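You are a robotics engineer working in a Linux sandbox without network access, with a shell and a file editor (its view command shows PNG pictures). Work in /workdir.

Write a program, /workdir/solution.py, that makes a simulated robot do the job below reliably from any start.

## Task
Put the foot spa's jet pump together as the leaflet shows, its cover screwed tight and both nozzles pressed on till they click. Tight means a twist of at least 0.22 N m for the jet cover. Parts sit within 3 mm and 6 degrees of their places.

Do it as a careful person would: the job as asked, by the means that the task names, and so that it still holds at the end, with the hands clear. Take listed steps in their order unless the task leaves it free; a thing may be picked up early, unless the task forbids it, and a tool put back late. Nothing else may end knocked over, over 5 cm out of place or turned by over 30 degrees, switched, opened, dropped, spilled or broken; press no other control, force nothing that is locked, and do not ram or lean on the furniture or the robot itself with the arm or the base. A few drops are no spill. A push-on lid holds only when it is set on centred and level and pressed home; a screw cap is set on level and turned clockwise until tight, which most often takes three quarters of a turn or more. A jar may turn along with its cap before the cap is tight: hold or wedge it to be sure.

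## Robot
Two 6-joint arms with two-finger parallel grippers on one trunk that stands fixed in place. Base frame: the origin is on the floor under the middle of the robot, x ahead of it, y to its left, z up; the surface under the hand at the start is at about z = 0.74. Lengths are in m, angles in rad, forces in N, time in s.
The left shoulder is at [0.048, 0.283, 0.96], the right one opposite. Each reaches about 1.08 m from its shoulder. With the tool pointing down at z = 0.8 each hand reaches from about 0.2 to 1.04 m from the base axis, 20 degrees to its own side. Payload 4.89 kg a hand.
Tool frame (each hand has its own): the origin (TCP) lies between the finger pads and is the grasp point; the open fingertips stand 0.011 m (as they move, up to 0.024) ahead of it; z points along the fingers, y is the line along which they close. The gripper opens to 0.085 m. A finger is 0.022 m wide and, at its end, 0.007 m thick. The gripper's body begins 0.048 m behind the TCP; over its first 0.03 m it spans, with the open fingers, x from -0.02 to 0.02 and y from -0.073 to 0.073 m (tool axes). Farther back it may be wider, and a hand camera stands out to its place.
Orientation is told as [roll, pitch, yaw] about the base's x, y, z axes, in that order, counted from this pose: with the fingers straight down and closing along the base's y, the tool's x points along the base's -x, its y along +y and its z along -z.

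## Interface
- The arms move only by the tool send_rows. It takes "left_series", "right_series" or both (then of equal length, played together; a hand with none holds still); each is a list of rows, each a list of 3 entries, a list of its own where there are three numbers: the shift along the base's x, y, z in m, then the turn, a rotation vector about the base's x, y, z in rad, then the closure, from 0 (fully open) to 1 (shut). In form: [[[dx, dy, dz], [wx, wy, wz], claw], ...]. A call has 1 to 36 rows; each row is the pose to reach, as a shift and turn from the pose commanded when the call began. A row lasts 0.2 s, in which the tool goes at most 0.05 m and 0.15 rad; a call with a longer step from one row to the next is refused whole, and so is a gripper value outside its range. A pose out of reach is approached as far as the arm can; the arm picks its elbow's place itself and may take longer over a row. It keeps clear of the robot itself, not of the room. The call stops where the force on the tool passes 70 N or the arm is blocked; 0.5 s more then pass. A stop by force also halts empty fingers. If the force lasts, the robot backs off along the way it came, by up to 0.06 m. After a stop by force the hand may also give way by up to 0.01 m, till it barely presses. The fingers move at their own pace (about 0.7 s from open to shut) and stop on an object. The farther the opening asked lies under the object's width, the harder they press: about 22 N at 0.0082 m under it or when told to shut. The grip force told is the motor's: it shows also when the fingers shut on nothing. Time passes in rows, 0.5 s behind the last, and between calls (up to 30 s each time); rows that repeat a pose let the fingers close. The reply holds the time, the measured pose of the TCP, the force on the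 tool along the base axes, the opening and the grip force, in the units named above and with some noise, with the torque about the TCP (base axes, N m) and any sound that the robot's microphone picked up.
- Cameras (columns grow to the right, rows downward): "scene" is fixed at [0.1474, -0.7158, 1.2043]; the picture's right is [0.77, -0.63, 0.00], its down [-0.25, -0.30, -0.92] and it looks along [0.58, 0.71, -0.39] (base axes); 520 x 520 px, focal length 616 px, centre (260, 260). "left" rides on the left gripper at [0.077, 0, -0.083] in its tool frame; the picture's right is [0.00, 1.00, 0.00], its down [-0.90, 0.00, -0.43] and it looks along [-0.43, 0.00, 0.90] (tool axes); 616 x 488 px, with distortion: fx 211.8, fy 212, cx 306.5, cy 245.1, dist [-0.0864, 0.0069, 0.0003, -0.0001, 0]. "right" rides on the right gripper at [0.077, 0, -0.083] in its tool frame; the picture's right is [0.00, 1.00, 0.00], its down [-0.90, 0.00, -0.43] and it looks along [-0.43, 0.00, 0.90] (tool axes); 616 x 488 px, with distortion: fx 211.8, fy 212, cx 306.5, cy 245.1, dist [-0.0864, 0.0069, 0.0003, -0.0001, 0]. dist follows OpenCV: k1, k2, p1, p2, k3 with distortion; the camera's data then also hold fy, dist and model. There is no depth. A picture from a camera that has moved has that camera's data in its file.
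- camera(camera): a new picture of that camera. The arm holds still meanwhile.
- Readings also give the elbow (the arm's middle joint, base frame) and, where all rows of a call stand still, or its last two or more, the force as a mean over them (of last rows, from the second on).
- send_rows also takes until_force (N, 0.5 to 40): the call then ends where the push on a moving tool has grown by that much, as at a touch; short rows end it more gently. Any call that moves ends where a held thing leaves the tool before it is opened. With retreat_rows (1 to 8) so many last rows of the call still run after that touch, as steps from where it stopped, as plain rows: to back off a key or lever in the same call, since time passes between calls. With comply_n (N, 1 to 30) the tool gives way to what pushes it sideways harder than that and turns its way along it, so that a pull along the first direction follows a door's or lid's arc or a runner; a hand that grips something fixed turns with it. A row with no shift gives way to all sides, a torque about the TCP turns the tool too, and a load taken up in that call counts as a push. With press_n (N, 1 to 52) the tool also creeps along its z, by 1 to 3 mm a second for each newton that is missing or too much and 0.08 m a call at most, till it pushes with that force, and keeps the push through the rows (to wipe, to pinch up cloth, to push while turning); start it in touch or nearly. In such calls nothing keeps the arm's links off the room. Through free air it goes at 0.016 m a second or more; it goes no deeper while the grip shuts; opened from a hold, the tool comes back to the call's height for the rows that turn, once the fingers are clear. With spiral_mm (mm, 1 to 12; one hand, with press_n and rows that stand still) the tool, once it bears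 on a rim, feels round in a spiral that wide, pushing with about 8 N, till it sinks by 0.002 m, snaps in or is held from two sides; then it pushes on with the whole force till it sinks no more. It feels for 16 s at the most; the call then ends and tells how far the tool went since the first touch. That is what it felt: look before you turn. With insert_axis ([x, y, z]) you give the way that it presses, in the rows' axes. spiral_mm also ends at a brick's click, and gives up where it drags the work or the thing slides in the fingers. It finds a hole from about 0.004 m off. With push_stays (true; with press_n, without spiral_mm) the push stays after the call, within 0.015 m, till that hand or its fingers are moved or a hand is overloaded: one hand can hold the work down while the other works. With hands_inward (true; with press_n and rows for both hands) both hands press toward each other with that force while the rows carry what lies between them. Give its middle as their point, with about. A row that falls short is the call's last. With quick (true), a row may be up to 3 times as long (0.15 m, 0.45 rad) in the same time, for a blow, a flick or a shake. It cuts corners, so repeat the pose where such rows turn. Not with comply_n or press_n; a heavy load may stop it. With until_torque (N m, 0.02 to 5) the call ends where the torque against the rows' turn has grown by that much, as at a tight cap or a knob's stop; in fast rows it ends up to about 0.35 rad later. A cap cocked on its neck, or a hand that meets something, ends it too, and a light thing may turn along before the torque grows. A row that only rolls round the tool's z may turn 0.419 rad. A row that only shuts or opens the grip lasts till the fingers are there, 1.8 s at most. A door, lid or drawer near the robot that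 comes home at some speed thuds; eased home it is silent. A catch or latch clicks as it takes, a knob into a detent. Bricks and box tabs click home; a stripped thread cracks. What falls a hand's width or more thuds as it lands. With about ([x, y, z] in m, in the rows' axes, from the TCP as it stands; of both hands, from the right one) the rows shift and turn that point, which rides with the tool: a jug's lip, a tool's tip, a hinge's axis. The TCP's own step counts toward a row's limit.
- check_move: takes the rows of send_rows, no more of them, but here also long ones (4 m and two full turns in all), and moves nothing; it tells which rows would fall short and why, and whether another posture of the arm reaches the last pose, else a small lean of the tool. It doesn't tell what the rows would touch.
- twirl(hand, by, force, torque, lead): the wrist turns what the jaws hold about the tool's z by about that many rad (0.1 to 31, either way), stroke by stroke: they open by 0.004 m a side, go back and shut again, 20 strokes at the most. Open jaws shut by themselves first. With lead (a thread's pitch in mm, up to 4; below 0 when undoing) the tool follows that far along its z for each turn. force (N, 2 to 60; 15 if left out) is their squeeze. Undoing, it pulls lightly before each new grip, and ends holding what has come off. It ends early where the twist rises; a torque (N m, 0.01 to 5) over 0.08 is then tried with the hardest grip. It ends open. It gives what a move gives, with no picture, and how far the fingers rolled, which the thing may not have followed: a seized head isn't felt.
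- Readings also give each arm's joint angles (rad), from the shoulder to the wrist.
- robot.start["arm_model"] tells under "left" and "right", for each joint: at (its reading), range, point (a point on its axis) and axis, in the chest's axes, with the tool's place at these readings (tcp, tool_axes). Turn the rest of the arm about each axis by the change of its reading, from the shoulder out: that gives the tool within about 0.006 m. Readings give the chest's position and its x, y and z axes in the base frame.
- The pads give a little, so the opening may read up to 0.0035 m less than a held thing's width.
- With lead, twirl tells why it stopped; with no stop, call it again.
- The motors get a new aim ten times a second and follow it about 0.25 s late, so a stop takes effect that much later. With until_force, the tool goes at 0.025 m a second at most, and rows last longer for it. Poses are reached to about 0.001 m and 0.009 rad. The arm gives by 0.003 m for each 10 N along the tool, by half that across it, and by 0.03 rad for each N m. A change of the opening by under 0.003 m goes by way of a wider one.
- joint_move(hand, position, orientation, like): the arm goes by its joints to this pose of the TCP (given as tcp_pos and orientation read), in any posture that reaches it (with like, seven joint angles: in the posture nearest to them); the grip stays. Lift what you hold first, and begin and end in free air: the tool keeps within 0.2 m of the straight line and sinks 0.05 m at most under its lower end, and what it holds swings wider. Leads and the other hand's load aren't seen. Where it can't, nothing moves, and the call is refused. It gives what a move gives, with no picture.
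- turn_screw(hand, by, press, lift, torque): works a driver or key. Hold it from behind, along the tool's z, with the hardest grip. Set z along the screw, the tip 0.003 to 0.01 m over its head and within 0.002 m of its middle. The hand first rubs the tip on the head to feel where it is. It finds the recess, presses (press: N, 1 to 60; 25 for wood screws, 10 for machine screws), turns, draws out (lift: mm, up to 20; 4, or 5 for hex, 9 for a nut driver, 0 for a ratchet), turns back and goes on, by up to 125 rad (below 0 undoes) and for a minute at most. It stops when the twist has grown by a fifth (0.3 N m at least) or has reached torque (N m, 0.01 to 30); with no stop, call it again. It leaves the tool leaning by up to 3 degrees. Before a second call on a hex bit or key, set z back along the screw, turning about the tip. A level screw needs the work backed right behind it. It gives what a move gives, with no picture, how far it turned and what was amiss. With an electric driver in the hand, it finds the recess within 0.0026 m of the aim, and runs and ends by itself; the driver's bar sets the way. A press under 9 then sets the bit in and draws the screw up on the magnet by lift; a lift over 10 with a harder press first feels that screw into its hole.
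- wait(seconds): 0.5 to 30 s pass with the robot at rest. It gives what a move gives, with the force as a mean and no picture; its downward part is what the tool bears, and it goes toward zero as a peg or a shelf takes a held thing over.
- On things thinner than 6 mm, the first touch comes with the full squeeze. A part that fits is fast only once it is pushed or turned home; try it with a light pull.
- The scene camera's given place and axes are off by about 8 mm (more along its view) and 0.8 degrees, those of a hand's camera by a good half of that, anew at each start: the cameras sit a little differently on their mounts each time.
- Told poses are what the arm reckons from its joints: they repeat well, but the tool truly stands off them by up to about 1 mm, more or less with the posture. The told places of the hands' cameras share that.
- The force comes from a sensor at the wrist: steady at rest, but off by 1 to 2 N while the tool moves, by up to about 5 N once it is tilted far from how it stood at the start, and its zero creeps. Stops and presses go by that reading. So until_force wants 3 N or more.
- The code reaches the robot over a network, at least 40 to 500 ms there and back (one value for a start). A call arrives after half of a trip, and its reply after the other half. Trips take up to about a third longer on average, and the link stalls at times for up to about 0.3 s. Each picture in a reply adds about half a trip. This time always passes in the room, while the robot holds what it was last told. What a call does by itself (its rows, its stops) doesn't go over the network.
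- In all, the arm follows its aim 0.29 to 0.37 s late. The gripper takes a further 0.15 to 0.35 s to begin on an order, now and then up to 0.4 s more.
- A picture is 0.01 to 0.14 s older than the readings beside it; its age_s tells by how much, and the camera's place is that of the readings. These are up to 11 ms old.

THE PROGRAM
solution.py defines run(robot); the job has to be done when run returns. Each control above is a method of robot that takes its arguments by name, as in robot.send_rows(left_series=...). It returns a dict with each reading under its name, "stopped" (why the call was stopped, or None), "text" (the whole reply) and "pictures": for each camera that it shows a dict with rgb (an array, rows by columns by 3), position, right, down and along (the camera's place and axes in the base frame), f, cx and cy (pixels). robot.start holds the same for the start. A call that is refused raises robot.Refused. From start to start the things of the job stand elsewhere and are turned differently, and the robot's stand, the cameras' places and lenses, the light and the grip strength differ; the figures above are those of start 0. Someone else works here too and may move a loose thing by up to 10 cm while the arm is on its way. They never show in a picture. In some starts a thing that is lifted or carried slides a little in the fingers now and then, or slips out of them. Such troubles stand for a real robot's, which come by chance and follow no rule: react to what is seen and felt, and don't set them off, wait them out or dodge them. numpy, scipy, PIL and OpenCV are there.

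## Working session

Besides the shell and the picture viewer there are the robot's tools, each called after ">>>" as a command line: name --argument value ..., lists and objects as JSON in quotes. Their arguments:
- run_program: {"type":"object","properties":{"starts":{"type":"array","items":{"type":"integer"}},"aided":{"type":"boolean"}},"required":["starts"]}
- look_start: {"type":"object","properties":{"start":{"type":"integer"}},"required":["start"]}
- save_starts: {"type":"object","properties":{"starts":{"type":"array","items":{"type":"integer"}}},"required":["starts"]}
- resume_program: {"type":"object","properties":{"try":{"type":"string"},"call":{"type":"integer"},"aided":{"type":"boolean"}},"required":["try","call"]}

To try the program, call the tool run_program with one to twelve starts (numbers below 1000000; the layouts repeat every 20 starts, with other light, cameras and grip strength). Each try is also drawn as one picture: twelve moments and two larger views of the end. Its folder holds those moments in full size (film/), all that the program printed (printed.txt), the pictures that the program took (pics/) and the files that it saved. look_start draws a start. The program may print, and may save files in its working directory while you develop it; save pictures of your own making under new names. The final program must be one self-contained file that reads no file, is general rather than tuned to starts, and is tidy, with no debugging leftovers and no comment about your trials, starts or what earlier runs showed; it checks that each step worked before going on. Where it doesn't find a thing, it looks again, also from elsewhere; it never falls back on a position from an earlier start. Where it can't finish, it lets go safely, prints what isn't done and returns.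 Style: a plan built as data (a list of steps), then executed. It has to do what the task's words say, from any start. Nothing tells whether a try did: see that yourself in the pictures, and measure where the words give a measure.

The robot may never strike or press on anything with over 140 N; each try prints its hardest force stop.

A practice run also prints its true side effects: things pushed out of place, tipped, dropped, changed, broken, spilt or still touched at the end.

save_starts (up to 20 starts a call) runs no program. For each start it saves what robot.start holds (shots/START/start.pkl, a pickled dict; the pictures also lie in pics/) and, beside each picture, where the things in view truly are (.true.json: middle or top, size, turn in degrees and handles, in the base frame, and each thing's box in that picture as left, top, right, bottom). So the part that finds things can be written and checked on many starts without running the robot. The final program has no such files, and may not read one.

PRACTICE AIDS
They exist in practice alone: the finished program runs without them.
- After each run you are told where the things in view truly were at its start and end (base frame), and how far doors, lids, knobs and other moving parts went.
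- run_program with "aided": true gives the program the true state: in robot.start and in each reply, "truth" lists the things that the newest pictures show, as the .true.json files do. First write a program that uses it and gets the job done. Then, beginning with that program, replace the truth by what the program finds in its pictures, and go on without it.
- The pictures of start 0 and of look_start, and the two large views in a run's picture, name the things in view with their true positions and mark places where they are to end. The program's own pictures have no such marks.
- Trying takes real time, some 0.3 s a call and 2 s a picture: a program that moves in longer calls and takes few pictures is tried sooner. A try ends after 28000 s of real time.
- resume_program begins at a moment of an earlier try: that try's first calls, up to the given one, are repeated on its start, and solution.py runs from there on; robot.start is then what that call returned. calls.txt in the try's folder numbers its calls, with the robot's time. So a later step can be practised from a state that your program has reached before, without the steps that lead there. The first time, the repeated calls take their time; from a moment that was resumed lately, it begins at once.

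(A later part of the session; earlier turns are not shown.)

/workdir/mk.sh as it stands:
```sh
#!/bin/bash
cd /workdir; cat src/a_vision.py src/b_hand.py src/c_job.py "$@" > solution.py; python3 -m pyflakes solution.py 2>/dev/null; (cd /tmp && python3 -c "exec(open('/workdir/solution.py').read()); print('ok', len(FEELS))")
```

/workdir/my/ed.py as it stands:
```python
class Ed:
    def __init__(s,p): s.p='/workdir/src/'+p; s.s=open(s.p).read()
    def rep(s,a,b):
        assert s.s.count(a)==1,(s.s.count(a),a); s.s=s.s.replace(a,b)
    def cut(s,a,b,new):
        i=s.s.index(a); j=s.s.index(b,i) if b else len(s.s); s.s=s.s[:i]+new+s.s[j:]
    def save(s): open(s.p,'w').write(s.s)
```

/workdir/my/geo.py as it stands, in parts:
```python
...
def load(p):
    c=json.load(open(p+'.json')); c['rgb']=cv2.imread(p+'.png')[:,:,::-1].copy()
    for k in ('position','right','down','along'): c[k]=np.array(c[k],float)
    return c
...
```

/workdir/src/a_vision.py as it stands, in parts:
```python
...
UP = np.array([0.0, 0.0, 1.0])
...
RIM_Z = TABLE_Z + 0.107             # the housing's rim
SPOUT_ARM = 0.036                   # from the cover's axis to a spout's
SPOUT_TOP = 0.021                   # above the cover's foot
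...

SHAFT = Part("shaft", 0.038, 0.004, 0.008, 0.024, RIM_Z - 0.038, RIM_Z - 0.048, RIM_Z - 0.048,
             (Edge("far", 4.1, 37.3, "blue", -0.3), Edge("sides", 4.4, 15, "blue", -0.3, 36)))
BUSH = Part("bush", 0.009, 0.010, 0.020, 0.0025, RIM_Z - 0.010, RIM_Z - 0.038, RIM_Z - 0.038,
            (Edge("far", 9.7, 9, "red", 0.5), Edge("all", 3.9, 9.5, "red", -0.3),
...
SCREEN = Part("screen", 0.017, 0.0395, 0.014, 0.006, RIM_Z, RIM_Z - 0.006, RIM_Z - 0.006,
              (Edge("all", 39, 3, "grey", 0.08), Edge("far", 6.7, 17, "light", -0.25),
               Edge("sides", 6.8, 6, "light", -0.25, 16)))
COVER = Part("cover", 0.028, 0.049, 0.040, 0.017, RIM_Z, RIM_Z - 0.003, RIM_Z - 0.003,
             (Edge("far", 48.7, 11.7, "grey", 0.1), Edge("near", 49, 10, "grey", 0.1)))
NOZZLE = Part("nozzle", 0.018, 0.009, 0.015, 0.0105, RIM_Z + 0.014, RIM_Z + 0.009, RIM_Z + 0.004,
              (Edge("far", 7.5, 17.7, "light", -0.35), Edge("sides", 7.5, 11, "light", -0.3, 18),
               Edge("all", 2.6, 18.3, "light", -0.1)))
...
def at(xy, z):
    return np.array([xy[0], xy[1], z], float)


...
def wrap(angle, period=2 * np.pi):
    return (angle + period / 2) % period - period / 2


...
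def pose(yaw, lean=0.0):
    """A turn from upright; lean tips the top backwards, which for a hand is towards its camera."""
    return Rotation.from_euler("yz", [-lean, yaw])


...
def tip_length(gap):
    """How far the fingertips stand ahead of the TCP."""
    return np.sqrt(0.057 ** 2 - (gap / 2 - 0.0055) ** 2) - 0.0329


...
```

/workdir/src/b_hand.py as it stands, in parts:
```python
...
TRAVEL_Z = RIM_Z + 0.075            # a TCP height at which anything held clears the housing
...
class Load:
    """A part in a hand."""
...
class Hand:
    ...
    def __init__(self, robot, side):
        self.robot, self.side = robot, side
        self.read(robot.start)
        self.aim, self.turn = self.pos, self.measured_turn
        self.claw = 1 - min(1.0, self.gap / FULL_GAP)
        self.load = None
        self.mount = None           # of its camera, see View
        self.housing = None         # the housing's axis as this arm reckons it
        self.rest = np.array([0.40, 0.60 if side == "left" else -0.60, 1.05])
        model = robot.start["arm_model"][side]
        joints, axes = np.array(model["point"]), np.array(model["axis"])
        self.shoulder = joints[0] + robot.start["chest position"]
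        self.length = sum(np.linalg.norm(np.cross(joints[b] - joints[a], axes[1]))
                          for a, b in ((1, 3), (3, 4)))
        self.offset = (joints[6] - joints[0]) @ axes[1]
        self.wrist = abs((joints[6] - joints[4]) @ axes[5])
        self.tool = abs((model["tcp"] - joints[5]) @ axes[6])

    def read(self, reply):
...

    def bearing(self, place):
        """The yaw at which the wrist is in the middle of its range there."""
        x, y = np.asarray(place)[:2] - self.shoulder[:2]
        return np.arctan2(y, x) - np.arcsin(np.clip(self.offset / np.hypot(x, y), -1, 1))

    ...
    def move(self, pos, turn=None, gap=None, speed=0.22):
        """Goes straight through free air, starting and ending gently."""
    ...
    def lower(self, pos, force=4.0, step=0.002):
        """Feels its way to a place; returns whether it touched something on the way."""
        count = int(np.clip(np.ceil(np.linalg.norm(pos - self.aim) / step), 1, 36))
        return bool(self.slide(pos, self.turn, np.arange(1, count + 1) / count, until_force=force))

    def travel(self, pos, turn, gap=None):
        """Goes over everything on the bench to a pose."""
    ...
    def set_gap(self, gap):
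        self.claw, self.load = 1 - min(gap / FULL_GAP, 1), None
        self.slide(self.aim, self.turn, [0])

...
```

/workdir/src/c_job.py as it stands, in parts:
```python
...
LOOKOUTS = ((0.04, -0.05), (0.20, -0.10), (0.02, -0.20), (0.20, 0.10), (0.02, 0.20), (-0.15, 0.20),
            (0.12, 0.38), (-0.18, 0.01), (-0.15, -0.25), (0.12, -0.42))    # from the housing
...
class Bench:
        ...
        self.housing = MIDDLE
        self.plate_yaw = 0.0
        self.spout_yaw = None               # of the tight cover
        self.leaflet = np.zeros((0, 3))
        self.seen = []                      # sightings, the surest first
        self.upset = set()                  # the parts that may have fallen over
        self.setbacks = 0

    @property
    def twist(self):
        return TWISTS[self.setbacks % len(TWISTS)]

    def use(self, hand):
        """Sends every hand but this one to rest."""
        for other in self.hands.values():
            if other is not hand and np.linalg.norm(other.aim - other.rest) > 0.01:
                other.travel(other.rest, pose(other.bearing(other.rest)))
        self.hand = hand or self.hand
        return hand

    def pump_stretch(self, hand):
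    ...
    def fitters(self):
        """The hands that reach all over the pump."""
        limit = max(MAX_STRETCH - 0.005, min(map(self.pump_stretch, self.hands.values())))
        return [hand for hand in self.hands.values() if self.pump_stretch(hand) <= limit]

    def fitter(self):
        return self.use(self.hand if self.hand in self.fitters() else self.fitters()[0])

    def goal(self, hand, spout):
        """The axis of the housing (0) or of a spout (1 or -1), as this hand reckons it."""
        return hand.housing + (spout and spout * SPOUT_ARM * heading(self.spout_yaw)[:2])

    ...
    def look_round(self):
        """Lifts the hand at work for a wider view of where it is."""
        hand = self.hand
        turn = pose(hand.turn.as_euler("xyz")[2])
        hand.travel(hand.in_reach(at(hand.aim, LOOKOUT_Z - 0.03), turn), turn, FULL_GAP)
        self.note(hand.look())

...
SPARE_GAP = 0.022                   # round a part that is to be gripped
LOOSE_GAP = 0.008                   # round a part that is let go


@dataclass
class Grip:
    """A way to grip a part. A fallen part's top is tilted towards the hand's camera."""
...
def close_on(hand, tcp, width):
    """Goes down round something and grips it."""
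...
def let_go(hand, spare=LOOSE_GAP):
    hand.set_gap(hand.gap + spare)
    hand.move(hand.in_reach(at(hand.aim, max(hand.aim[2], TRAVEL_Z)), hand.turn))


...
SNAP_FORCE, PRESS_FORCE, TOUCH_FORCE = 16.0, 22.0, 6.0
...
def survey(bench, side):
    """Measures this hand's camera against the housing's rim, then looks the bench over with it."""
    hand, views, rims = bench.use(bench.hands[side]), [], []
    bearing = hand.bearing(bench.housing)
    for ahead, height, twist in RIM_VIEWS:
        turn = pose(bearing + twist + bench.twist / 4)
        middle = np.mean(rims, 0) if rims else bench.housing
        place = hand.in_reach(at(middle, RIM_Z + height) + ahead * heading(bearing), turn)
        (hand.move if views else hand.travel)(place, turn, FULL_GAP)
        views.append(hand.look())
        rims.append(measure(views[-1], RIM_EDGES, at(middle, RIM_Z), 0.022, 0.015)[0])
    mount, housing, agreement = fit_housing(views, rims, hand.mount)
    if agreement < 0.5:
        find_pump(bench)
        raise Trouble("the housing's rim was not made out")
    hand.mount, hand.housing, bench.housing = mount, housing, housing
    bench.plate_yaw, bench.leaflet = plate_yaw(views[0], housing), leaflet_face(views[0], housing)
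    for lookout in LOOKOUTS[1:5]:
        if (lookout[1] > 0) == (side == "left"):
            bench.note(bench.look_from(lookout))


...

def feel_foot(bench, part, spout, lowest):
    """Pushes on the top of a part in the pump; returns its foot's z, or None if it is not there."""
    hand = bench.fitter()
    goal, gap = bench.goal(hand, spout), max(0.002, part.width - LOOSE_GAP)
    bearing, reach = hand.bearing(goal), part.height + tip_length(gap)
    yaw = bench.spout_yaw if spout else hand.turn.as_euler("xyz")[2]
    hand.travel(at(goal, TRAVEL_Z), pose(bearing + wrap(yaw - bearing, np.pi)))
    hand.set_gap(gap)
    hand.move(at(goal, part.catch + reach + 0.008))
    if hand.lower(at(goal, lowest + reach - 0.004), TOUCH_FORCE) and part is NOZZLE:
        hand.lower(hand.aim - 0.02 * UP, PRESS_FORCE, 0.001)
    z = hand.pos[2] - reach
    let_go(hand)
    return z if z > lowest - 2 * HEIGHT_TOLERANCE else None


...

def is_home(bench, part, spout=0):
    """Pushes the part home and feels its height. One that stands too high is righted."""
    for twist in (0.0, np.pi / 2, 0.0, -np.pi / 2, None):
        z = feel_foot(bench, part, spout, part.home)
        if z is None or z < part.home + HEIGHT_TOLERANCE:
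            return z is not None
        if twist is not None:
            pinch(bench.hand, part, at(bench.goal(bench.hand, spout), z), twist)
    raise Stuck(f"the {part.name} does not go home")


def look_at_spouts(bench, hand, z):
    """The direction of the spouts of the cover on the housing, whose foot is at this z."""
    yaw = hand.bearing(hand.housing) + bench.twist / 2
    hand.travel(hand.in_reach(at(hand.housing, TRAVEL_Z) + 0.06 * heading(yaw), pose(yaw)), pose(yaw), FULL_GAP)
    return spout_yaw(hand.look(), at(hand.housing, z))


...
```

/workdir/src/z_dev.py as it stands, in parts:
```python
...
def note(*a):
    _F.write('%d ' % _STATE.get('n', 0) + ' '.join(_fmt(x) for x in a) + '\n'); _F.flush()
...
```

View /workdir/runs/018_start60/film.png

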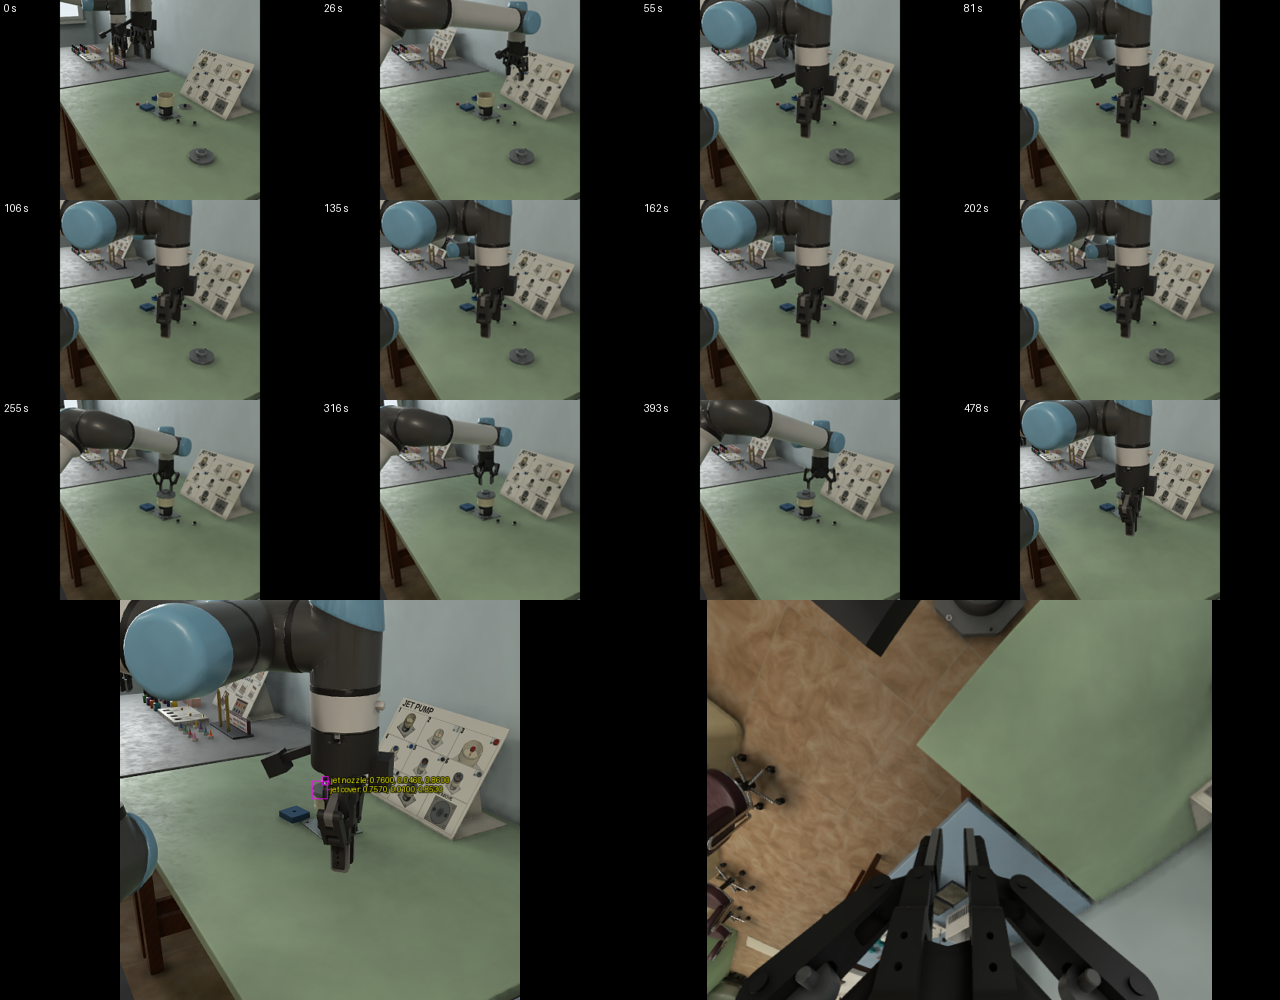

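```bash
cd /workdir && sec(){ awk "/====/{p=0} /==== $2/{p=1} p" runs/018_start$1/notes.txt | grep -v "best_grip\|take\|feel_foot\|====" | sed 's/measure (\. ([. ]*)/m/' | cut -c1-140; }; for s in 4 61; do grep fit_housing runs/018_start$s/notes.txt | sed 's/.*->//'; sec $s "lay the"; done; grep fit_housing runs/018_start48/notes.txt | sed 's/.*->//'; sec 48 "stand the"; sec 48 "set the jet";  grep fit_housing runs/018_start66/notes.txt | sed 's/.*->//'; sec 66 "stand the"; sec 4 "press the first" | tail -4
```

```text
 ([-0.0035 -0.0293 -0.1124 -0.0045 -0.0076 0.0045] [0.7069 0.0599] 0.9193) 
 ([-0.0001 -0.031 -0.1106 -0.0071 -0.0013 -0.0009] [0.7063 0.0597] 0.8073) 
96 m [0.726 -0.1 0.74] 0.008) -> ([0.727 -0.1 0.74] 0.8593) ((0.728 -0.1 0.748) -44 0)
99 m [0.727 -0.1 0.74] 0.006) -> ([0.7275 -0.1 0.74] 0.9333) ((0.728 -0.1 0.748) -44 0)
101 lower (right [0.7275 -0.1 0.7701]) -> False ([0.7283 -0.0993 0.7699] [-0.1 0.1 0.2] None)
102 set_gap (right 0) -> None (0.0136 23.9)
107 lower (right [0.7077 0.0603 0.8668]) -> True ([0.7082 0.0605 0.8777] [-0.1 -0.2 1] (foot 0.8479))
110 lower (right [0.7088 0.0609 0.8668]) -> True ([0.7091 0.0607 0.8822] [-0.1 0 0.1] (foot 0.8524))
113 lower (right [0.7077 0.0603 0.8668]) -> True ([0.7082 0.0603 0.881] [0.1 0.3 0.4] (foot 0.8512))
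114 set_gap (right 0.0216) -> None (0.0221 0.1)
117 set_gap (right 0.006) -> None (0.0056 0.1)
119 lower (right [0.7069 0.0599 0.878] 6) -> True ([0.7073 0.0601 0.8855] [0 0.3 1.2] None)
120 set_gap (right 0.0136) -> None (0.0141 0.1)
124 lower (right [0.7069 0.0599 0.8795]) -> False ([0.7074 0.0605 0.8793] [0.2 0.3 0.7] None)
125 set_gap (right 0) -> None (0.0136 23.7)
126 set_gap (right 0.0216) -> None (0.0216 0.1)
127 pinch (right screen [0.7069 0.0599 0.8445] 0) -> None 
129 set_gap (right 0.006) -> None (0.0056 0)
131 lower (right [0.7069 0.0599 0.878] 6) -> True ([0.7072 0.0604 0.8856] [0.6 0.7 1.5] None)
132 set_gap (right 0.0136) -> None (0.0141 0)
136 lower (right [0.7069 0.0599 0.8796]) -> False ([0.7072 0.0605 0.8792] [-0.1 0.3 1] None)
137 set_gap (right 0) -> None (0.0141 23.8)
138 set_gap (right 0.0221) -> None (0.0221 0.1)
139 pinch (right screen [0.7069 0.0599 0.8446] 1.571) -> None 
142 set_gap (right 0.006) -> None (0.0061 0.1)
144 lower (right [0.7069 0.0599 0.878] 6) -> True ([0.7071 0.0602 0.8818] [0.2 0.1 1.6] None)
145 set_gap (right 0.0141) -> None (0.0141 0.2)
 ([-0.0003 -0.0349 -0.1121 0.0035 -0.0008 0.0019] [0.6571 0.0596] 0.9264) 
 ([-0.0019 -0.0337 -0.0992 0.0043 0.0014 0.0089] [0.6569 0.0598] 0.849) 
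96 m [0.658 -0.134 0.74] 0.008) -> ([0.6587 -0.1341 0.74] 0.7556) ((0.659 -0.134 0.748) -138 0)
99 m [0.6587 -0.1341 0.74] 0.006) -> ([0.6586 -0.1345 0.74] 0.8815) ((0.659 -0.134 0.748) -138 0)
101 lower (right [0.6586 -0.1345 0.7701]) -> False ([0.6588 -0.1335 0.7699] [-0.1 -0.3 0.2] None)
102 set_gap (right 0) -> None (0.0139 27.6)
107 lower (right [0.6579 0.06 0.8671]) -> True ([0.658 0.0601 0.8749] [-0.1 -0.6 0.9] (foot 0.8448))
110 lower (right [0.659 0.0606 0.8671]) -> True ([0.6593 0.0611 0.8759] [-0.2 -0.5 0.1] (foot 0.8458))
113 lower (right [0.6569 0.0595 0.8671]) -> True ([0.6574 0.0601 0.875] [0.8 -0.4 0.5] (foot 0.8449))
116 lower (right [0.6585 0.059 0.8671]) -> True ([0.6582 0.0598 0.8753] [0 0.4 0.2] (foot 0.8452))
119 lower (right [0.6574 0.0611 0.8671]) -> True ([0.6582 0.0615 0.876] [0.4 -0.4 -0.1] (foot 0.8459))
122 lower (right [0.6596 0.0595 0.8671]) -> True ([0.6596 0.0607 0.8755] [-0.9 -0.3 0.1] (foot 0.8454))
125 lower (right [0.6584 0.0617 0.8671]) -> True ([0.6596 0.0618 0.8758] [-0.1 -0.7 0.6] (foot 0.8457))
128 lower (right [0.6575 0.0584 0.8671]) -> True ([0.6576 0.0587 0.8744] [0.2 -0.3 0.6] (foot 0.8443))
131 lower (right [0.6563 0.0605 0.8671]) -> True ([0.6569 0.0604 0.8749] [0.6 -0.9 0.3] (foot 0.8448))
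134 lower (right [0.66 0.0612 0.8671]) -> True ([0.6603 0.0619 0.8759] [0.1 -0.7 0.7] (foot 0.8458))
137 lower (right [0.6558 0.0589 0.8671]) -> True ([0.6566 0.0595 0.8712] [1.1 -0.9 0.9] (foot 0.8411))
138 set_gap (right 0.0217) -> None (0.0216 0)
141 set_gap (right 0.006) -> None (0.0055 0)
143 lower (right [0.6571 0.0596 0.878] 6) -> True ([0.6572 0.06 0.8819] [0.1 -0.3 0.8] None)
144 set_gap (right 0.0133) -> None (0.0127 0)
 ([0.0005 -0.0333 -0.1068 -0.0009 0.0001 -0.0054] [0.7066 -0.0397] 0.8438) 
 ([0.0022 -0.0361 -0.1002 0.0004 -0.0051 0.0069] [0.7072 -0.0402] 0.8073) 
32 m [0.798 0.068 0.746] 0.008) -> ([0.7971 0.0679 0.746] 1) ((0.798 0.068 0.765) -108 0)
35 m [0.7971 0.0679 0.746] 0.006) -> ([0.7973 0.0677 0.746] 0.9796) ((0.798 0.068 0.765) -108 0)
37 lower (left [0.7973 0.0677 0.7941]) -> False ([0.7974 0.0681 0.7944] [-0.2 0.4 -0.2] None)
38 set_gap (left 0) -> None (0.008 43.6)
43 lower (left [0.7072 -0.0402 0.8434]) -> True ([0.7066 -0.04 0.8559] [-1 0.8 0.3] (foot 0.8075))
46 lower (left [0.7083 -0.0407 0.8434]) -> True ([0.708 -0.0409 0.8573] [-0.4 0.3 0.7] (foot 0.8089))
49 lower (left [0.7061 -0.0397 0.8434]) -> True ([0.7063 -0.0397 0.8473] [-0.2 0.4 0.9] (foot 0.7989))
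50 set_gap (left 0.016) -> None (0.0155 0)
53 set_gap (left 0.002) -> None (0.0013 0.1)
55 lower (left [0.7072 -0.0402 0.8569] 6) -> True ([0.707 -0.0403 0.8608] [-0.2 -0.2 1.3] None)
56 set_gap (left 0.008) -> None (0.008 0)
129 m [0.822 -0.21 0.74] 0.008) -> ([0.8204 -0.2106 0.74] 0.9896) ((0.82 -0.211 0.754) 0 0)
129 m [0.8564 -0.2106 0.761] 0.002) -> ([0.8561 -0.2106 0.761] 1) 
129 m [0.7844 -0.2106 0.761] 0.002) -> ([0.7841 -0.2107 0.761] 1) 
129 spout_yaw (. [0.8204 -0.2106 0.74]) -> 0.0011 
132 m [0.8204 -0.2106 0.74] 0.006) -> ([0.8203 -0.2104 0.74] 0.9688) ((0.82 -0.211 0.754) 0 0)
134 lower (right [0.8203 -0.2104 0.7792]) -> False ([0.8213 -0.2099 0.7788] [0.6 0.5 0.4] None)
135 set_gap (right 0) -> None (0.0392 43.7)
140 lower (right [0.7065 -0.0386 0.8787]) -> True ([0.7069 -0.0391 0.8858] [0.5 0.4 2.1] (foot 0.8471))
143 lower (right [0.7065 -0.0374 0.8787]) -> True ([0.7069 -0.0373 0.8886] [0 0.3 0.6] (foot 0.8499))
146 lower (right [0.7065 -0.0386 0.8787]) -> True ([0.7072 -0.0381 0.8872] [-0.8 -0.2 1.6] (foot 0.8485))
147 set_gap (right 0.0472) -> None (0.0472 0)
150 set_gap (right 0.032) -> None (0.0321 0.2)
152 lower (right [0.7066 -0.0397 0.8911] 6) -> True ([0.7071 -0.039 0.8948] [0 0.1 1.5] None)
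153 set_gap (right 0.0401) -> None (0.04 0)
 ([-0.0013 -0.0332 -0.1085 0.0002 -0.0013 0.0069] [0.6571 0.1099] 0.8405) 
 ([0.0021 -0.0398 -0.096 -0.0076 0.0014 0.0029] [0.6572 0.1097] 0.8385) 
32 m [0.558 0.138 0.746] 0.008) -> ([0.5575 0.1386 0.746] 1) ((0.558 0.139 0.765) -86 0)
35 m [0.5575 0.1386 0.746] 0.006) -> ([0.5582 0.1388 0.746] 0.9592) ((0.558 0.139 0.765) -86 0)
37 lower (left [0.5582 0.1388 0.7941]) -> False ([0.5579 0.1388 0.7939] [0.3 0.1 0.8] None)
38 set_gap (left 0) -> None (0.0081 45)
43 lower (left [0.6569 0.1098 0.8429]) -> True ([0.6568 0.11 0.8554] [-0.3 -0.1 -0.5] (foot 0.8075))
46 lower (left [0.658 0.1095 0.8429]) -> True ([0.6583 0.1096 0.8571] [0.2 0.4 0.7] (foot 0.8092))
49 lower (left [0.6557 0.1101 0.8429]) -> True ([0.6565 0.1103 0.847] [0 0.4 0.8] (foot 0.7991))
50 set_gap (left 0.0161) -> None (0.0157 0.1)
53 set_gap (left 0.002) -> None (0.0011 0)
55 lower (left [0.6572 0.1097 0.8569] 6) -> True ([0.6579 0.1095 0.8614] [0 -0.2 1] None)
56 set_gap (left 0.008) -> None (0.0081 0.1)
233 set_gap (right 0.007) -> None (0.0077 0)
235 lower (right [0.7072 0.0959 0.8891] 6) -> True ([0.7076 0.0961 0.893] [-0.2 0.1 1.9] None)
236 lower (right [0.7072 0.0959 0.873] 22 0.001) -> True ([0.7074 0.0959 0.8909] [-0.5 0.3 0.8] None)
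237 set_gap (right 0.0301) -> None (0.0301 0)
```

```bash
cd /workdir && cat > my/t8.py <<'E'
import sys,glob,re,numpy as np
np.set_printoptions(precision=2,suppress=True)
for d in sorted(sum([glob.glob(f'/workdir/runs/{p}*') for p in sys.argv[1:]],[])):
    N=open(d+'/notes.txt').read(); H=[np.array(x.split(),float) for x in re.findall(r'fit_housing .*\] \[(\S+ \S+)\] \S+\)',N)]
    T=np.array([round((H[0][0]-.007)/.05)*.05+.007,round((H[0][1]-.01)/.05)*.05+.01]); out=[]
    for side,h in zip(('right','left'),H):
        A=np.array([[*map(float,a.split()),*map(float,b.split())] for a,b in re.findall(r'lower \(%s \[([^\]]+)\].*?-> \w+ \(\[([^\]]+)\]'%side,N)])
        k=np.hypot(*(A[:,:2]-h).T)<.04; D=(A[k,3:5]-A[k,:2])*1e3
        out+=[side[0],(h-T)*1e3,len(D),D.mean(0) if len(D) else '',D.std(0) if len(D) else '']
    print(d[-2:],*out)
E
python3 my/t8.py 018 014
```

```text
41 r [-0.1 -0.3] 17 [0.1  0.29] [0.22 0.28] l [-0.1 -0.2] 6 [0.07 0.13] [0.28 0.29]
42 r [-0.2 -0.1] 15 [-0.01  0.02] [0.22 0.15] l [-0.1 -0.1] 8 [0.24 0.15] [0.24 0.13]
43 r [ 0.2 -0.1] 11 [-0.1   0.03] [0.23 0.2 ] l [-0.2 -0.3] 12 [0.14 0.02] [0.17 0.15]
45 r [ 0.1 -0.3] 15 [0.18 0.16] [0.26 0.21] l [-0.1 -0.1] 8 [-0.27 -0.33] [0.2  0.19]
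46 r [ 0.1 -0.1] 18 [0.1  0.27] [0.27 0.45] l [-0.3  0. ] 6 [0.08 0.22] [0.42 0.11]
47 r [ 0.3 -0.8] 8 [ 0.14 -0.05] [0.1  0.05] l [ 0.  -0.4] 15 [-0.15 -0.02] [0.27 0.24]
48 r [-0.2 -0.1] 20 [0.36 0.4 ] [0.33 0.41] l [ 0.1 -0.2] 7 [ 0.07 -0.2 ] [0.25 0.13]
49 r [ 0.1 -0.2] 0   l [0.6 0.3] 26 [-0.05  0.21] [0.33 0.42]
51 r [-0.5 -0.8] 19 [-0.02  0.02] [0.23 0.26] l [-0.1 -0.6] 5 [-0.02 -0.26] [0.28 0.19]
52 r [ 0.4 -0.6] 8 [0.07 0.43] [0.3  0.19] l [ 0.  -0.2] 17 [-0.59 -0.44] [0.35 0.4 ]
56 r [-0.4 -0.1] 17 [0.05 0.22] [0.4  0.38] l [-0.1 -0.4] 9 [-0.13 -0.07] [0.25 0.2 ]
58 r [0.1 0.6] 21 [0.06 0.2 ] [0.26 0.39] l [0.2 0.2] 5 [-0.66 -0.04] [0.65 0.19]
t4 r [-0.1 -0.1] 23 [0.34 0.14] [0.31 0.28] l [-0.7 -0.3] 6 [-0.12 -0.03] [0.36 0.14]
48 r [-0.4  0.3] 21 [0.59 0.16] [0.28 0.41] l [ 0.2 -0.2] 8 [-0.23  0.05] [0.23 0.17]
60 r [-0.6 -0.3] 16 [0.22 0.28] [0.13 0.22] l [0. 1.] 8 [0.04 0.29] [0.3  0.23]
61 r [ 0.1 -0.4] 27 [0.21 0.32] [0.37 0.32] l [-0.1 -0.2] 6 [-0.23 -0.08] [0.17 0.13]
62 r [ 1.  -0.9] 15 [-0.21  0.15] [0.28 0.3 ] l [-0.6  0.2] 8 [0.14 0.08] [0.21 0.08]
63 r [0.1 0.2] 11 [0.07 0.04] [0.25 0.25] l [ 0.2 -0.5] 12 [-0.33 -0.1 ] [0.22 0.17]
64 r [-0.   0.3] 17 [ 0.05 -0.04] [0.23 0.34] l [-0.2 -0.1] 6 [-0.12 -0.13] [0.29 0.28]
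65 r [-0.4 -0.1] 15 [-0.06  0.2 ] [0.28 0.31] l [-0.3 -0.7] 8 [-0.19  0.11] [0.26 0.27]
66 r [ 0.1 -0.1] 17 [-0.04  0.12] [0.22 0.26] l [ 0.2 -0.3] 8 [0.36 0.1 ] [0.34 0.26]
67 r [-0.5 -0.2] 8 [-0.04  0.44] [0.14 0.1 ] l [ 0.2 -0.2] 15 [-0.2  0.2] [0.25 0.26]
68 r [ 0.1 -0.1] 17 [0.24 0.26] [0.37 0.28] l [ 0.1 -0.3] 6 [-0.08  0.03] [0.13 0.24]Traceback (most recent call last):
  File "/workdir/my/t8.py", line 8, in <module>
    k=np.hypot(*(A[:,:2]-h).T)<.04; D=(A[k,3:5]-A[k,:2])*1e3
                 ~^^^^^^
IndexError: too many indices for array: array is 1-dimensional, but 2 were indexed
```

```bash
cd /workdir && python3 - <<'E'
exec(open('/workdir/my/ed.py').read())
e=Ed('c_job.py')
e.cut('def feel_foot(','def is_home(','''def feel_top(hand, xy, yaw, gap, highest, lowest):
    """The z at which the fingertips, this far apart, meet something; at the least `lowest`."""
    bearing, reach = hand.bearing(xy), tip_length(gap) + hand.z_error
    hand.travel(at(xy, TRAVEL_Z), pose(bearing + wrap(yaw - bearing, np.pi)))
    hand.set_gap(gap)
    hand.move(at(xy, highest + reach + 0.008))
    hand.lower(at(xy, lowest + reach), TOUCH_FORCE)
    z = hand.pos[2] - reach
    let_go(hand)
    return z


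def feel_foot(bench, part, spout, lowest):
    """Pushes on the top of a part in the pump; returns its foot's z, or None if it is not there."""
    hand = bench.fitter()
    yaw, gap = bench.spout_yaw if spout else hand.yaw, max(NARROW_GAP, part.width - LOOSE_GAP)
    span = part.catch + part.height, lowest + part.height - 0.005
    z = feel_top(hand, bench.goal(hand, spout), yaw, gap, *span) - part.height
    return z if z > lowest - 0.0035 else None


def pinch(hand, part, foot, twist):
    """Centres and rights a part that has caught, by a short grip at its top."""
    turn = pose(hand.bearing(foot) + twist)
    top = foot + (part.height + tip_length(part.width)) * UP
    hand.travel(top + 0.012 * UP, turn, part.width + 2 * LOOSE_GAP)
    hand.lower(top - 0.006 * UP)
    hand.set_gap(0)
    if part is NOZZLE:
        hand.lower(hand.aim - 0.02 * UP, PRESS_FORCE, 0.001)
    let_go(hand)


''')
e.rep('''    for lookout in LOOKOUTS[1:5]:''','''    if hand in bench.fitters():
        error = feel_top(hand, housing, bearing, NARROW_GAP, FLOOR_Z, FLOOR_Z - 0.006) - FLOOR_Z
        hand.z_error = np.clip(hand.z_error + error, -0.002, 0.002)
    for lookout in LOOKOUTS[1:5]:''')
e.rep('''LOOSE_GAP = 0.008                   # round a part that is let go
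''','''LOOSE_GAP = 0.008                   # round a part that is let go
NARROW_GAP = 0.002
''')
e.rep('pose(hand.turn.as_euler("xyz")[2])','pose(hand.yaw)')
e.rep('"""Measures this hand\'s camera against the housing\'s rim, then looks the bench over with it."""','"""Measures this hand and its camera against the housing, then looks the bench over."""')
e.save()
e=Ed('b_hand.py')
e.rep('''        self.rest = np.array([0.40, 0.60 if side == "left" else -0.60, 1.05])
''','''        self.z_error = 0.0          # by how much it reckons heights too high there
        self.rest = np.array([0.48, 0.63 if side == "left" else -0.63, 1.05])
''')
e.rep('''    def bearing(self, place):''','''    @property
    def yaw(self):
        return self.turn.as_euler("xyz")[2]

    def bearing(self, place):''')
e.save()
e=Ed('a_vision.py')
e.rep('''SPOUT_ARM = 0.036 ''','''FLOOR_Z = RIM_Z - 0.038             # and its floor
SPOUT_ARM = 0.036 ''')
e.rep('0.024, RIM_Z - 0.038, RIM_Z - 0.048, RIM_Z - 0.048','0.024, FLOOR_Z, FLOOR_Z - 0.010, FLOOR_Z - 0.010')
e.rep('RIM_Z - 0.010, RIM_Z - 0.038, RIM_Z - 0.038','RIM_Z - 0.010, FLOOR_Z, FLOOR_Z')
e.save()
E
cat > src/x_off.py <<'E'

# fault injection: take each part out again and put it back with an offset in the hand
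_fetch = fetch; _rng = None
_P = []
for _s in PLAN:
    _P.append(_s)
    if _s.action is fit and _s.arguments[0] is not NOZZLE:
        _P += [replace(_s, text=f'again {_s.arguments[0].name} {i}') for i in range(6 if _s.arguments[0] in (SCREEN, COVER) else 2)]
PLAN = _P
def fetch(bench, part):
    global _rng
    _rng = _rng or np.random.default_rng(int(bench.housing[0] * 1e7))
    if 'again' in _STATE['step'].text and not _STATE.get(_STATE['step'].text):
        _STATE[_STATE['step'].text] = 1
        hand = bench.fitter(); sp = look_at_spouts(bench, hand, part.home) if part is COVER else None
        b = hand.bearing(hand.housing); yaw = b if sp is None else b + wrap(sp - b, np.pi)
        g = Grip(part, at(hand.housing, part.home + hand.z_error), yaw, 0, 0, hand)
        hand.travel(at(g.tcp, TRAVEL_Z), g.turn); hand.set_gap(part.width + .008); hand.move(g.tcp + .02 * UP); close_on(hand, g.tcp, part.width)
        hand.load = Load(part, g.turn.inv().apply(g.foot - hand.pos) * [1, 0, 1], 0, 0 if sp is None else sp - yaw)
        hand.move(at(hand.aim, TRAVEL_Z))
    else:
        hand = _fetch(bench, part)
    d = _rng.uniform(-1, 1, 3) * [.003, .0012, 0]; hand.load.foot = hand.load.foot + d; note('OFF', d * 1e3)
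    return hand
E
cat > my/sum2.py <<'E'
import sys,glob,re
for d in sorted(sum([glob.glob(f'/workdir/runs/{p}*') for p in sys.argv[1:]],[])):
    print(d[14:])
    for sec in open(d+'/notes.txt').read().split('====')[2:]:
        f=re.findall(r'-> True .*\(foot (\S+)\)\)',sec); h=re.findall(r'feel_foot .* -> (\S+)',sec); o=re.findall(r'OFF \[(\S+) (\S+)',sec)
        if f or h: print('  ',sec.split('\n')[0][-14:],*['(%.1f %.1f)'%tuple(map(float,x)) for x in o],' '.join(x[3:].ljust(3,'0') for x in f if float(x)>.78),'>',' '.join(x[3:].ljust(3,'0') for x in h),*re.findall('SLIP|snap|crack',sec))
E
./mk.sh src/z_dev.py src/x_off.py
```

```text
ok 23
```

>>> run_program --starts '[4,62,48]' --aided true

```text
start 4: the program ran to its end; ended at 1509 s after 880 calls; force stops 0; side effects: none; picture: runs/019_start4/film.png
truly, at the start (base frame, m): ceramic shaft middle [0.792, 0.133, 0.765], turned -63.0 degrees; thrust bush middle [0.601, 0.081, 0.744], turned -151.0 degrees; impeller middle [0.618, 0.201, 0.751], turned -119.0 degrees; hair screen middle [0.728, -0.1, 0.748], turned -44.0 degrees; jet cover middle [0.749, -0.248, 0.754], turned -101.0 degrees; jet nozzle middle [0.543, -0.059, 0.749], turned 19.0 degrees; jet nozzle middle [0.52, -0.103, 0.749], turned 153.0 degrees; drying block middle [0.792, 0.133, 0.749], turned -63.0 degrees
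truly, at the end (base frame, m): impeller middle [0.706, 0.059, 0.829], turned -130.0 degrees; hair screen middle [0.707, 0.06, 0.85], turned -96.0 degrees; jet cover middle [0.707, 0.06, 0.853], turned 90.0 degrees; jet nozzle middle [0.707, 0.096, 0.86], turned 156.0 degrees; jet nozzle middle [0.707, 0.024, 0.86], turned -50.0 degrees
Trouble at 'again impeller 0': it slipped out of the fingers
The jet pump is assembled.

start 62: the program ran to its end; ended at 1217 s after 703 calls; force stops 0; side effects: none; picture: runs/019_start62/film.png
truly, at the start (base frame, m): ceramic shaft middle [0.775, 0.241, 0.765], turned -74.0 degrees; thrust bush middle [0.894, 0.065, 0.744], turned 30.0 degrees; impeller middle [0.607, 0.105, 0.751], turned 168.0 degrees; hair screen middle [0.64, -0.012, 0.748], turned 5.0 degrees; jet cover middle [0.856, -0.073, 0.754], turned 43.0 degrees; jet nozzle middle [0.733, -0.084, 0.749], turned 26.0 degrees; jet nozzle middle [0.792, -0.215, 0.749], turned 108.0 degrees; drying block middle [0.775, 0.241, 0.749], turned -74.0 degrees
truly, at the end (base frame, m): impeller middle [0.758, 0.06, 0.829], turned 175.0 degrees; hair screen middle [0.757, 0.06, 0.85], turned 12.0 degrees; jet cover middle [0.757, 0.06, 0.853], turned -92.0 degrees; jet nozzle middle [0.758, 0.096, 0.86], turned 104.0 degrees; jet nozzle middle [0.756, 0.024, 0.86], turned -163.0 degrees
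The jet pump is assembled.

start 48: the program ran to its end; ended at 1634 s after 922 calls; force stops 0; side effects: none; picture: runs/019_start48/film.png
truly, at the start (base frame, m): ceramic shaft middle [0.798, 0.068, 0.765], turned -108.0 degrees; thrust bush middle [0.703, 0.107, 0.744], turned -7.0 degrees; impeller middle [0.706, 0.235, 0.751], turned -141.0 degrees; hair screen middle [0.816, -0.357, 0.748], turned 84.0 degrees; jet cover middle [0.82, -0.211, 0.754], turned 0.0 degrees; jet nozzle middle [0.593, 0.013, 0.749], turned -120.0 degrees; jet nozzle middle [0.587, -0.176, 0.749], turned -38.0 degrees
truly, at the end (base frame, m): impeller middle [0.706, -0.039, 0.829], turned -173.0 degrees; jet cover middle [0.709, -0.037, 0.859], turned 76.0 degrees; jet nozzle middle [0.587, -0.176, 0.749], turned -38.0 degrees
Trouble at 'again cover 3': the cover's spouts were not made out
Trouble at 'again cover 4': the cover's spouts were not made out
Trouble at 'again cover 5': the cover's spouts were not made out
Trouble at 'screw the jet cover tight': the cover's spouts were not made out
Trouble at 'screw the jet cover tight': the cover's spouts were not made out
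Trouble at 'screw the jet cover tight': the cover's spouts were not made out
Trouble at 'screw the jet cover tight': the cover's spouts were not made out
Trouble at 'screw the jet cover tight': the cover's spouts were not made out
Trouble at 'screw the jet cover tight': the cover's spouts were not made out
Trouble at 'screw the jet cover tight': the cover's spouts were not made out
Trouble at 'screw the jet cover tight': the cover's spouts were not made out
Not done: screw the jet cover tight; press the first nozzle on; press the second nozzle on; take the hands clear
```

```bash
cd /workdir && python3 my/sum2.py 019; grep -h SLIP runs/019*/notes.txt
```

```text
019_start4
   in the housing (1.3 0.1) 990 > 984
    again shaft 0 (2.7 -0.6) 084 085 084 083 083 083 084 083 084 085 084 983 > 986
    again shaft 1 (-1.2 0.1) 074 084 985 > 987
   onto the shaft (1.6 -1.1) 369 367 370 370 369 090 > 088
    again bush 0 (-2.4 -0.8) 362 360 363 361 362 363 362 083 > 088
    again bush 1 (0.5 0.9) 086 > 086
   onto the shaft (-1.3 -1.0) 179 > 178
   ain impeller 0  > 176 SLIP
   ain impeller 1 (1.1 0.8) 177 > 177
   n on its ledge (-2.6 -0.7) 468 467 461 460 461 460 460 443 451 456 440 454 454 431 > 407
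   again screen 0 (1.9 -0.9) 456 411 > 409
   again screen 1 (0.1 -1.1) 410 > 410
   again screen 2 (-2.8 0.7) 466 465 454 463 458 459 455 462 445 458 433 > 406
   again screen 3 (-1.1 0.8) 453 462 454 463 448 462 452 469 432 > 407
   again screen 4 (2.6 -1.0) 447 430 > 410
   again screen 5 (0.5 0.6) 463 463 458 462 408 > 408
   e jet cover on (2.4 0.2) 448 > 435
    again cover 0 (0.3 -0.6) 460 464 468 469 473 477 477 478 478 > 436
    again cover 1 (-0.3 0.2) 457 457 488 460 > 435
    again cover 2 (-2.6 -0.2) 475 480 465 498 469 > 435
    again cover 3 (-1.3 0.9) 491 490 493 491 458 > 433
    again cover 4 (-0.0 0.6) 472 476 483 492 475 > 436
    again cover 5 (2.4 -0.7) 462 465 468 471 475 475 478 491 478 > 435
   et cover tight  > 435 391
   irst nozzle on (-0.5 0.1) 571 511 > 511 snap
   cond nozzle on (-2.4 -1.2) 584 521 > 528 512 snap
019_start48
   in the housing (1.3 0.2) 992 > 987
    again shaft 0 (1.8 0.3) 103 002 > 988
    again shaft 1 (-0.4 0.0) 993 > 988
   onto the shaft (1.9 1.1) 369 086 > 090
    again bush 0 (-0.7 0.8) 091 > 089
    again bush 1 (-1.9 -0.4) 370 372 370 371 372 370 370 091 > 089
   onto the shaft (-2.2 -0.6) 368 372 179 > 180
   ain impeller 0 (-2.8 0.9) 371 370 373 371 372 373 372 371 370 373 182 > 180
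   ain impeller 1 (2.8 -0.7) 183 > 179
   n on its ledge (-2.0 -1.2) 468 467 466 468 469 468 469 463 469 464 464 465 467 450 469 464 468 465 467 463 465 468 464 406 > 407
   again screen 0 (-1.9 0.0) 476 477 468 471 478 472 478 464 473 472 452 476 477 449 471 475 482 476 481 465 483 472 416 > 408
   again screen 1 (-1.9 0.1) 474 473 462 468 470 472 472 458 471 469 413 > 407
   again screen 2 (2.7 -0.2) 470 468 471 462 472 453 480 465 474 429 > 408
   again screen 3 (-0.3 -1.1) 473 473 472 468 474 471 473 415 > 408
   again screen 4 (-0.5 -0.4) 477 478 476 468 476 474 476 418 > 409
   again screen 5 (1.7 1.0) 413 > 407
   e jet cover on (-2.6 0.5) 469 468 467 468 466 469 468 470 464 465 456 466 459 477 463 > 434
    again cover 0 (-0.7 -1.1) 468 461 459 464 464 461 469 470 476 486 481 > 434
    again cover 1 (2.5 -0.7) 448 > 435
    again cover 2 (-2.1 0.1) 478 475 469 459 > 453
    again cover 3  > 450
    again cover 4  > 451
    again cover 5  > 446
   et cover tight  > 447 452 447 448 453 444 454 445
019_start62
   in the housing (-2.6 1.0) 088 088 090 090 088 090 090 090 090 090 990 > 991
    again shaft 0 (1.0 -0.6) 078 079 080 063 078 979 > 987
    again shaft 1 (1.4 0.0) 080 079 078 077 079 077 079 077 079 979 > 987
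   onto the shaft (2.1 -0.3) 369 093 > 088
    again bush 0 (1.2 0.5) 355 078 > 090
    again bush 1 (0.7 -0.5) 361 079 > 089
   onto the shaft (-2.4 0.7) 366 367 178 > 179
   ain impeller 0 (0.3 0.1) 170 > 179
   ain impeller 1 (-2.1 -0.9) 171 > 178
   n on its ledge (-1.4 0.8) 459 459 445 465 444 464 444 457 408 > 408
   again screen 0 (-1.9 0.7) 450 452 401 > 409
   again screen 1 (0.3 1.1) 400 > 409
   again screen 2 (0.8 0.5) 442 401 > 410
   again screen 3 (-0.7 0.3) 398 > 408
   again screen 4 (-0.9 -0.1) 398 > 410
   again screen 5 (-0.2 0.3) 402 > 411
   e jet cover on (0.3 0.7) 438 > 435
    again cover 0 (-0.7 -1.0) 453 > 436
    again cover 1 (2.3 0.5) 462 452 > 432
    again cover 2 (0.6 -1.1) 453 > 435
    again cover 3 (1.3 -0.2) 451 > 435
    again cover 4 (-2.1 0.7) 484 486 477 489 469 > 435
    again cover 5 (2.3 -0.2) 466 455 > 433
   et cover tight  > 437 390
   irst nozzle on (-1.9 1.2) 594 594 583 513 > 514 snap
   cond nozzle on (-2.0 -1.0) 584 518 > 513 snap
254 SLIP impeller dt 1.6 way [-0.0004 0 0.0651] to pump 0.0001 shift [0 0 0.0649]
```

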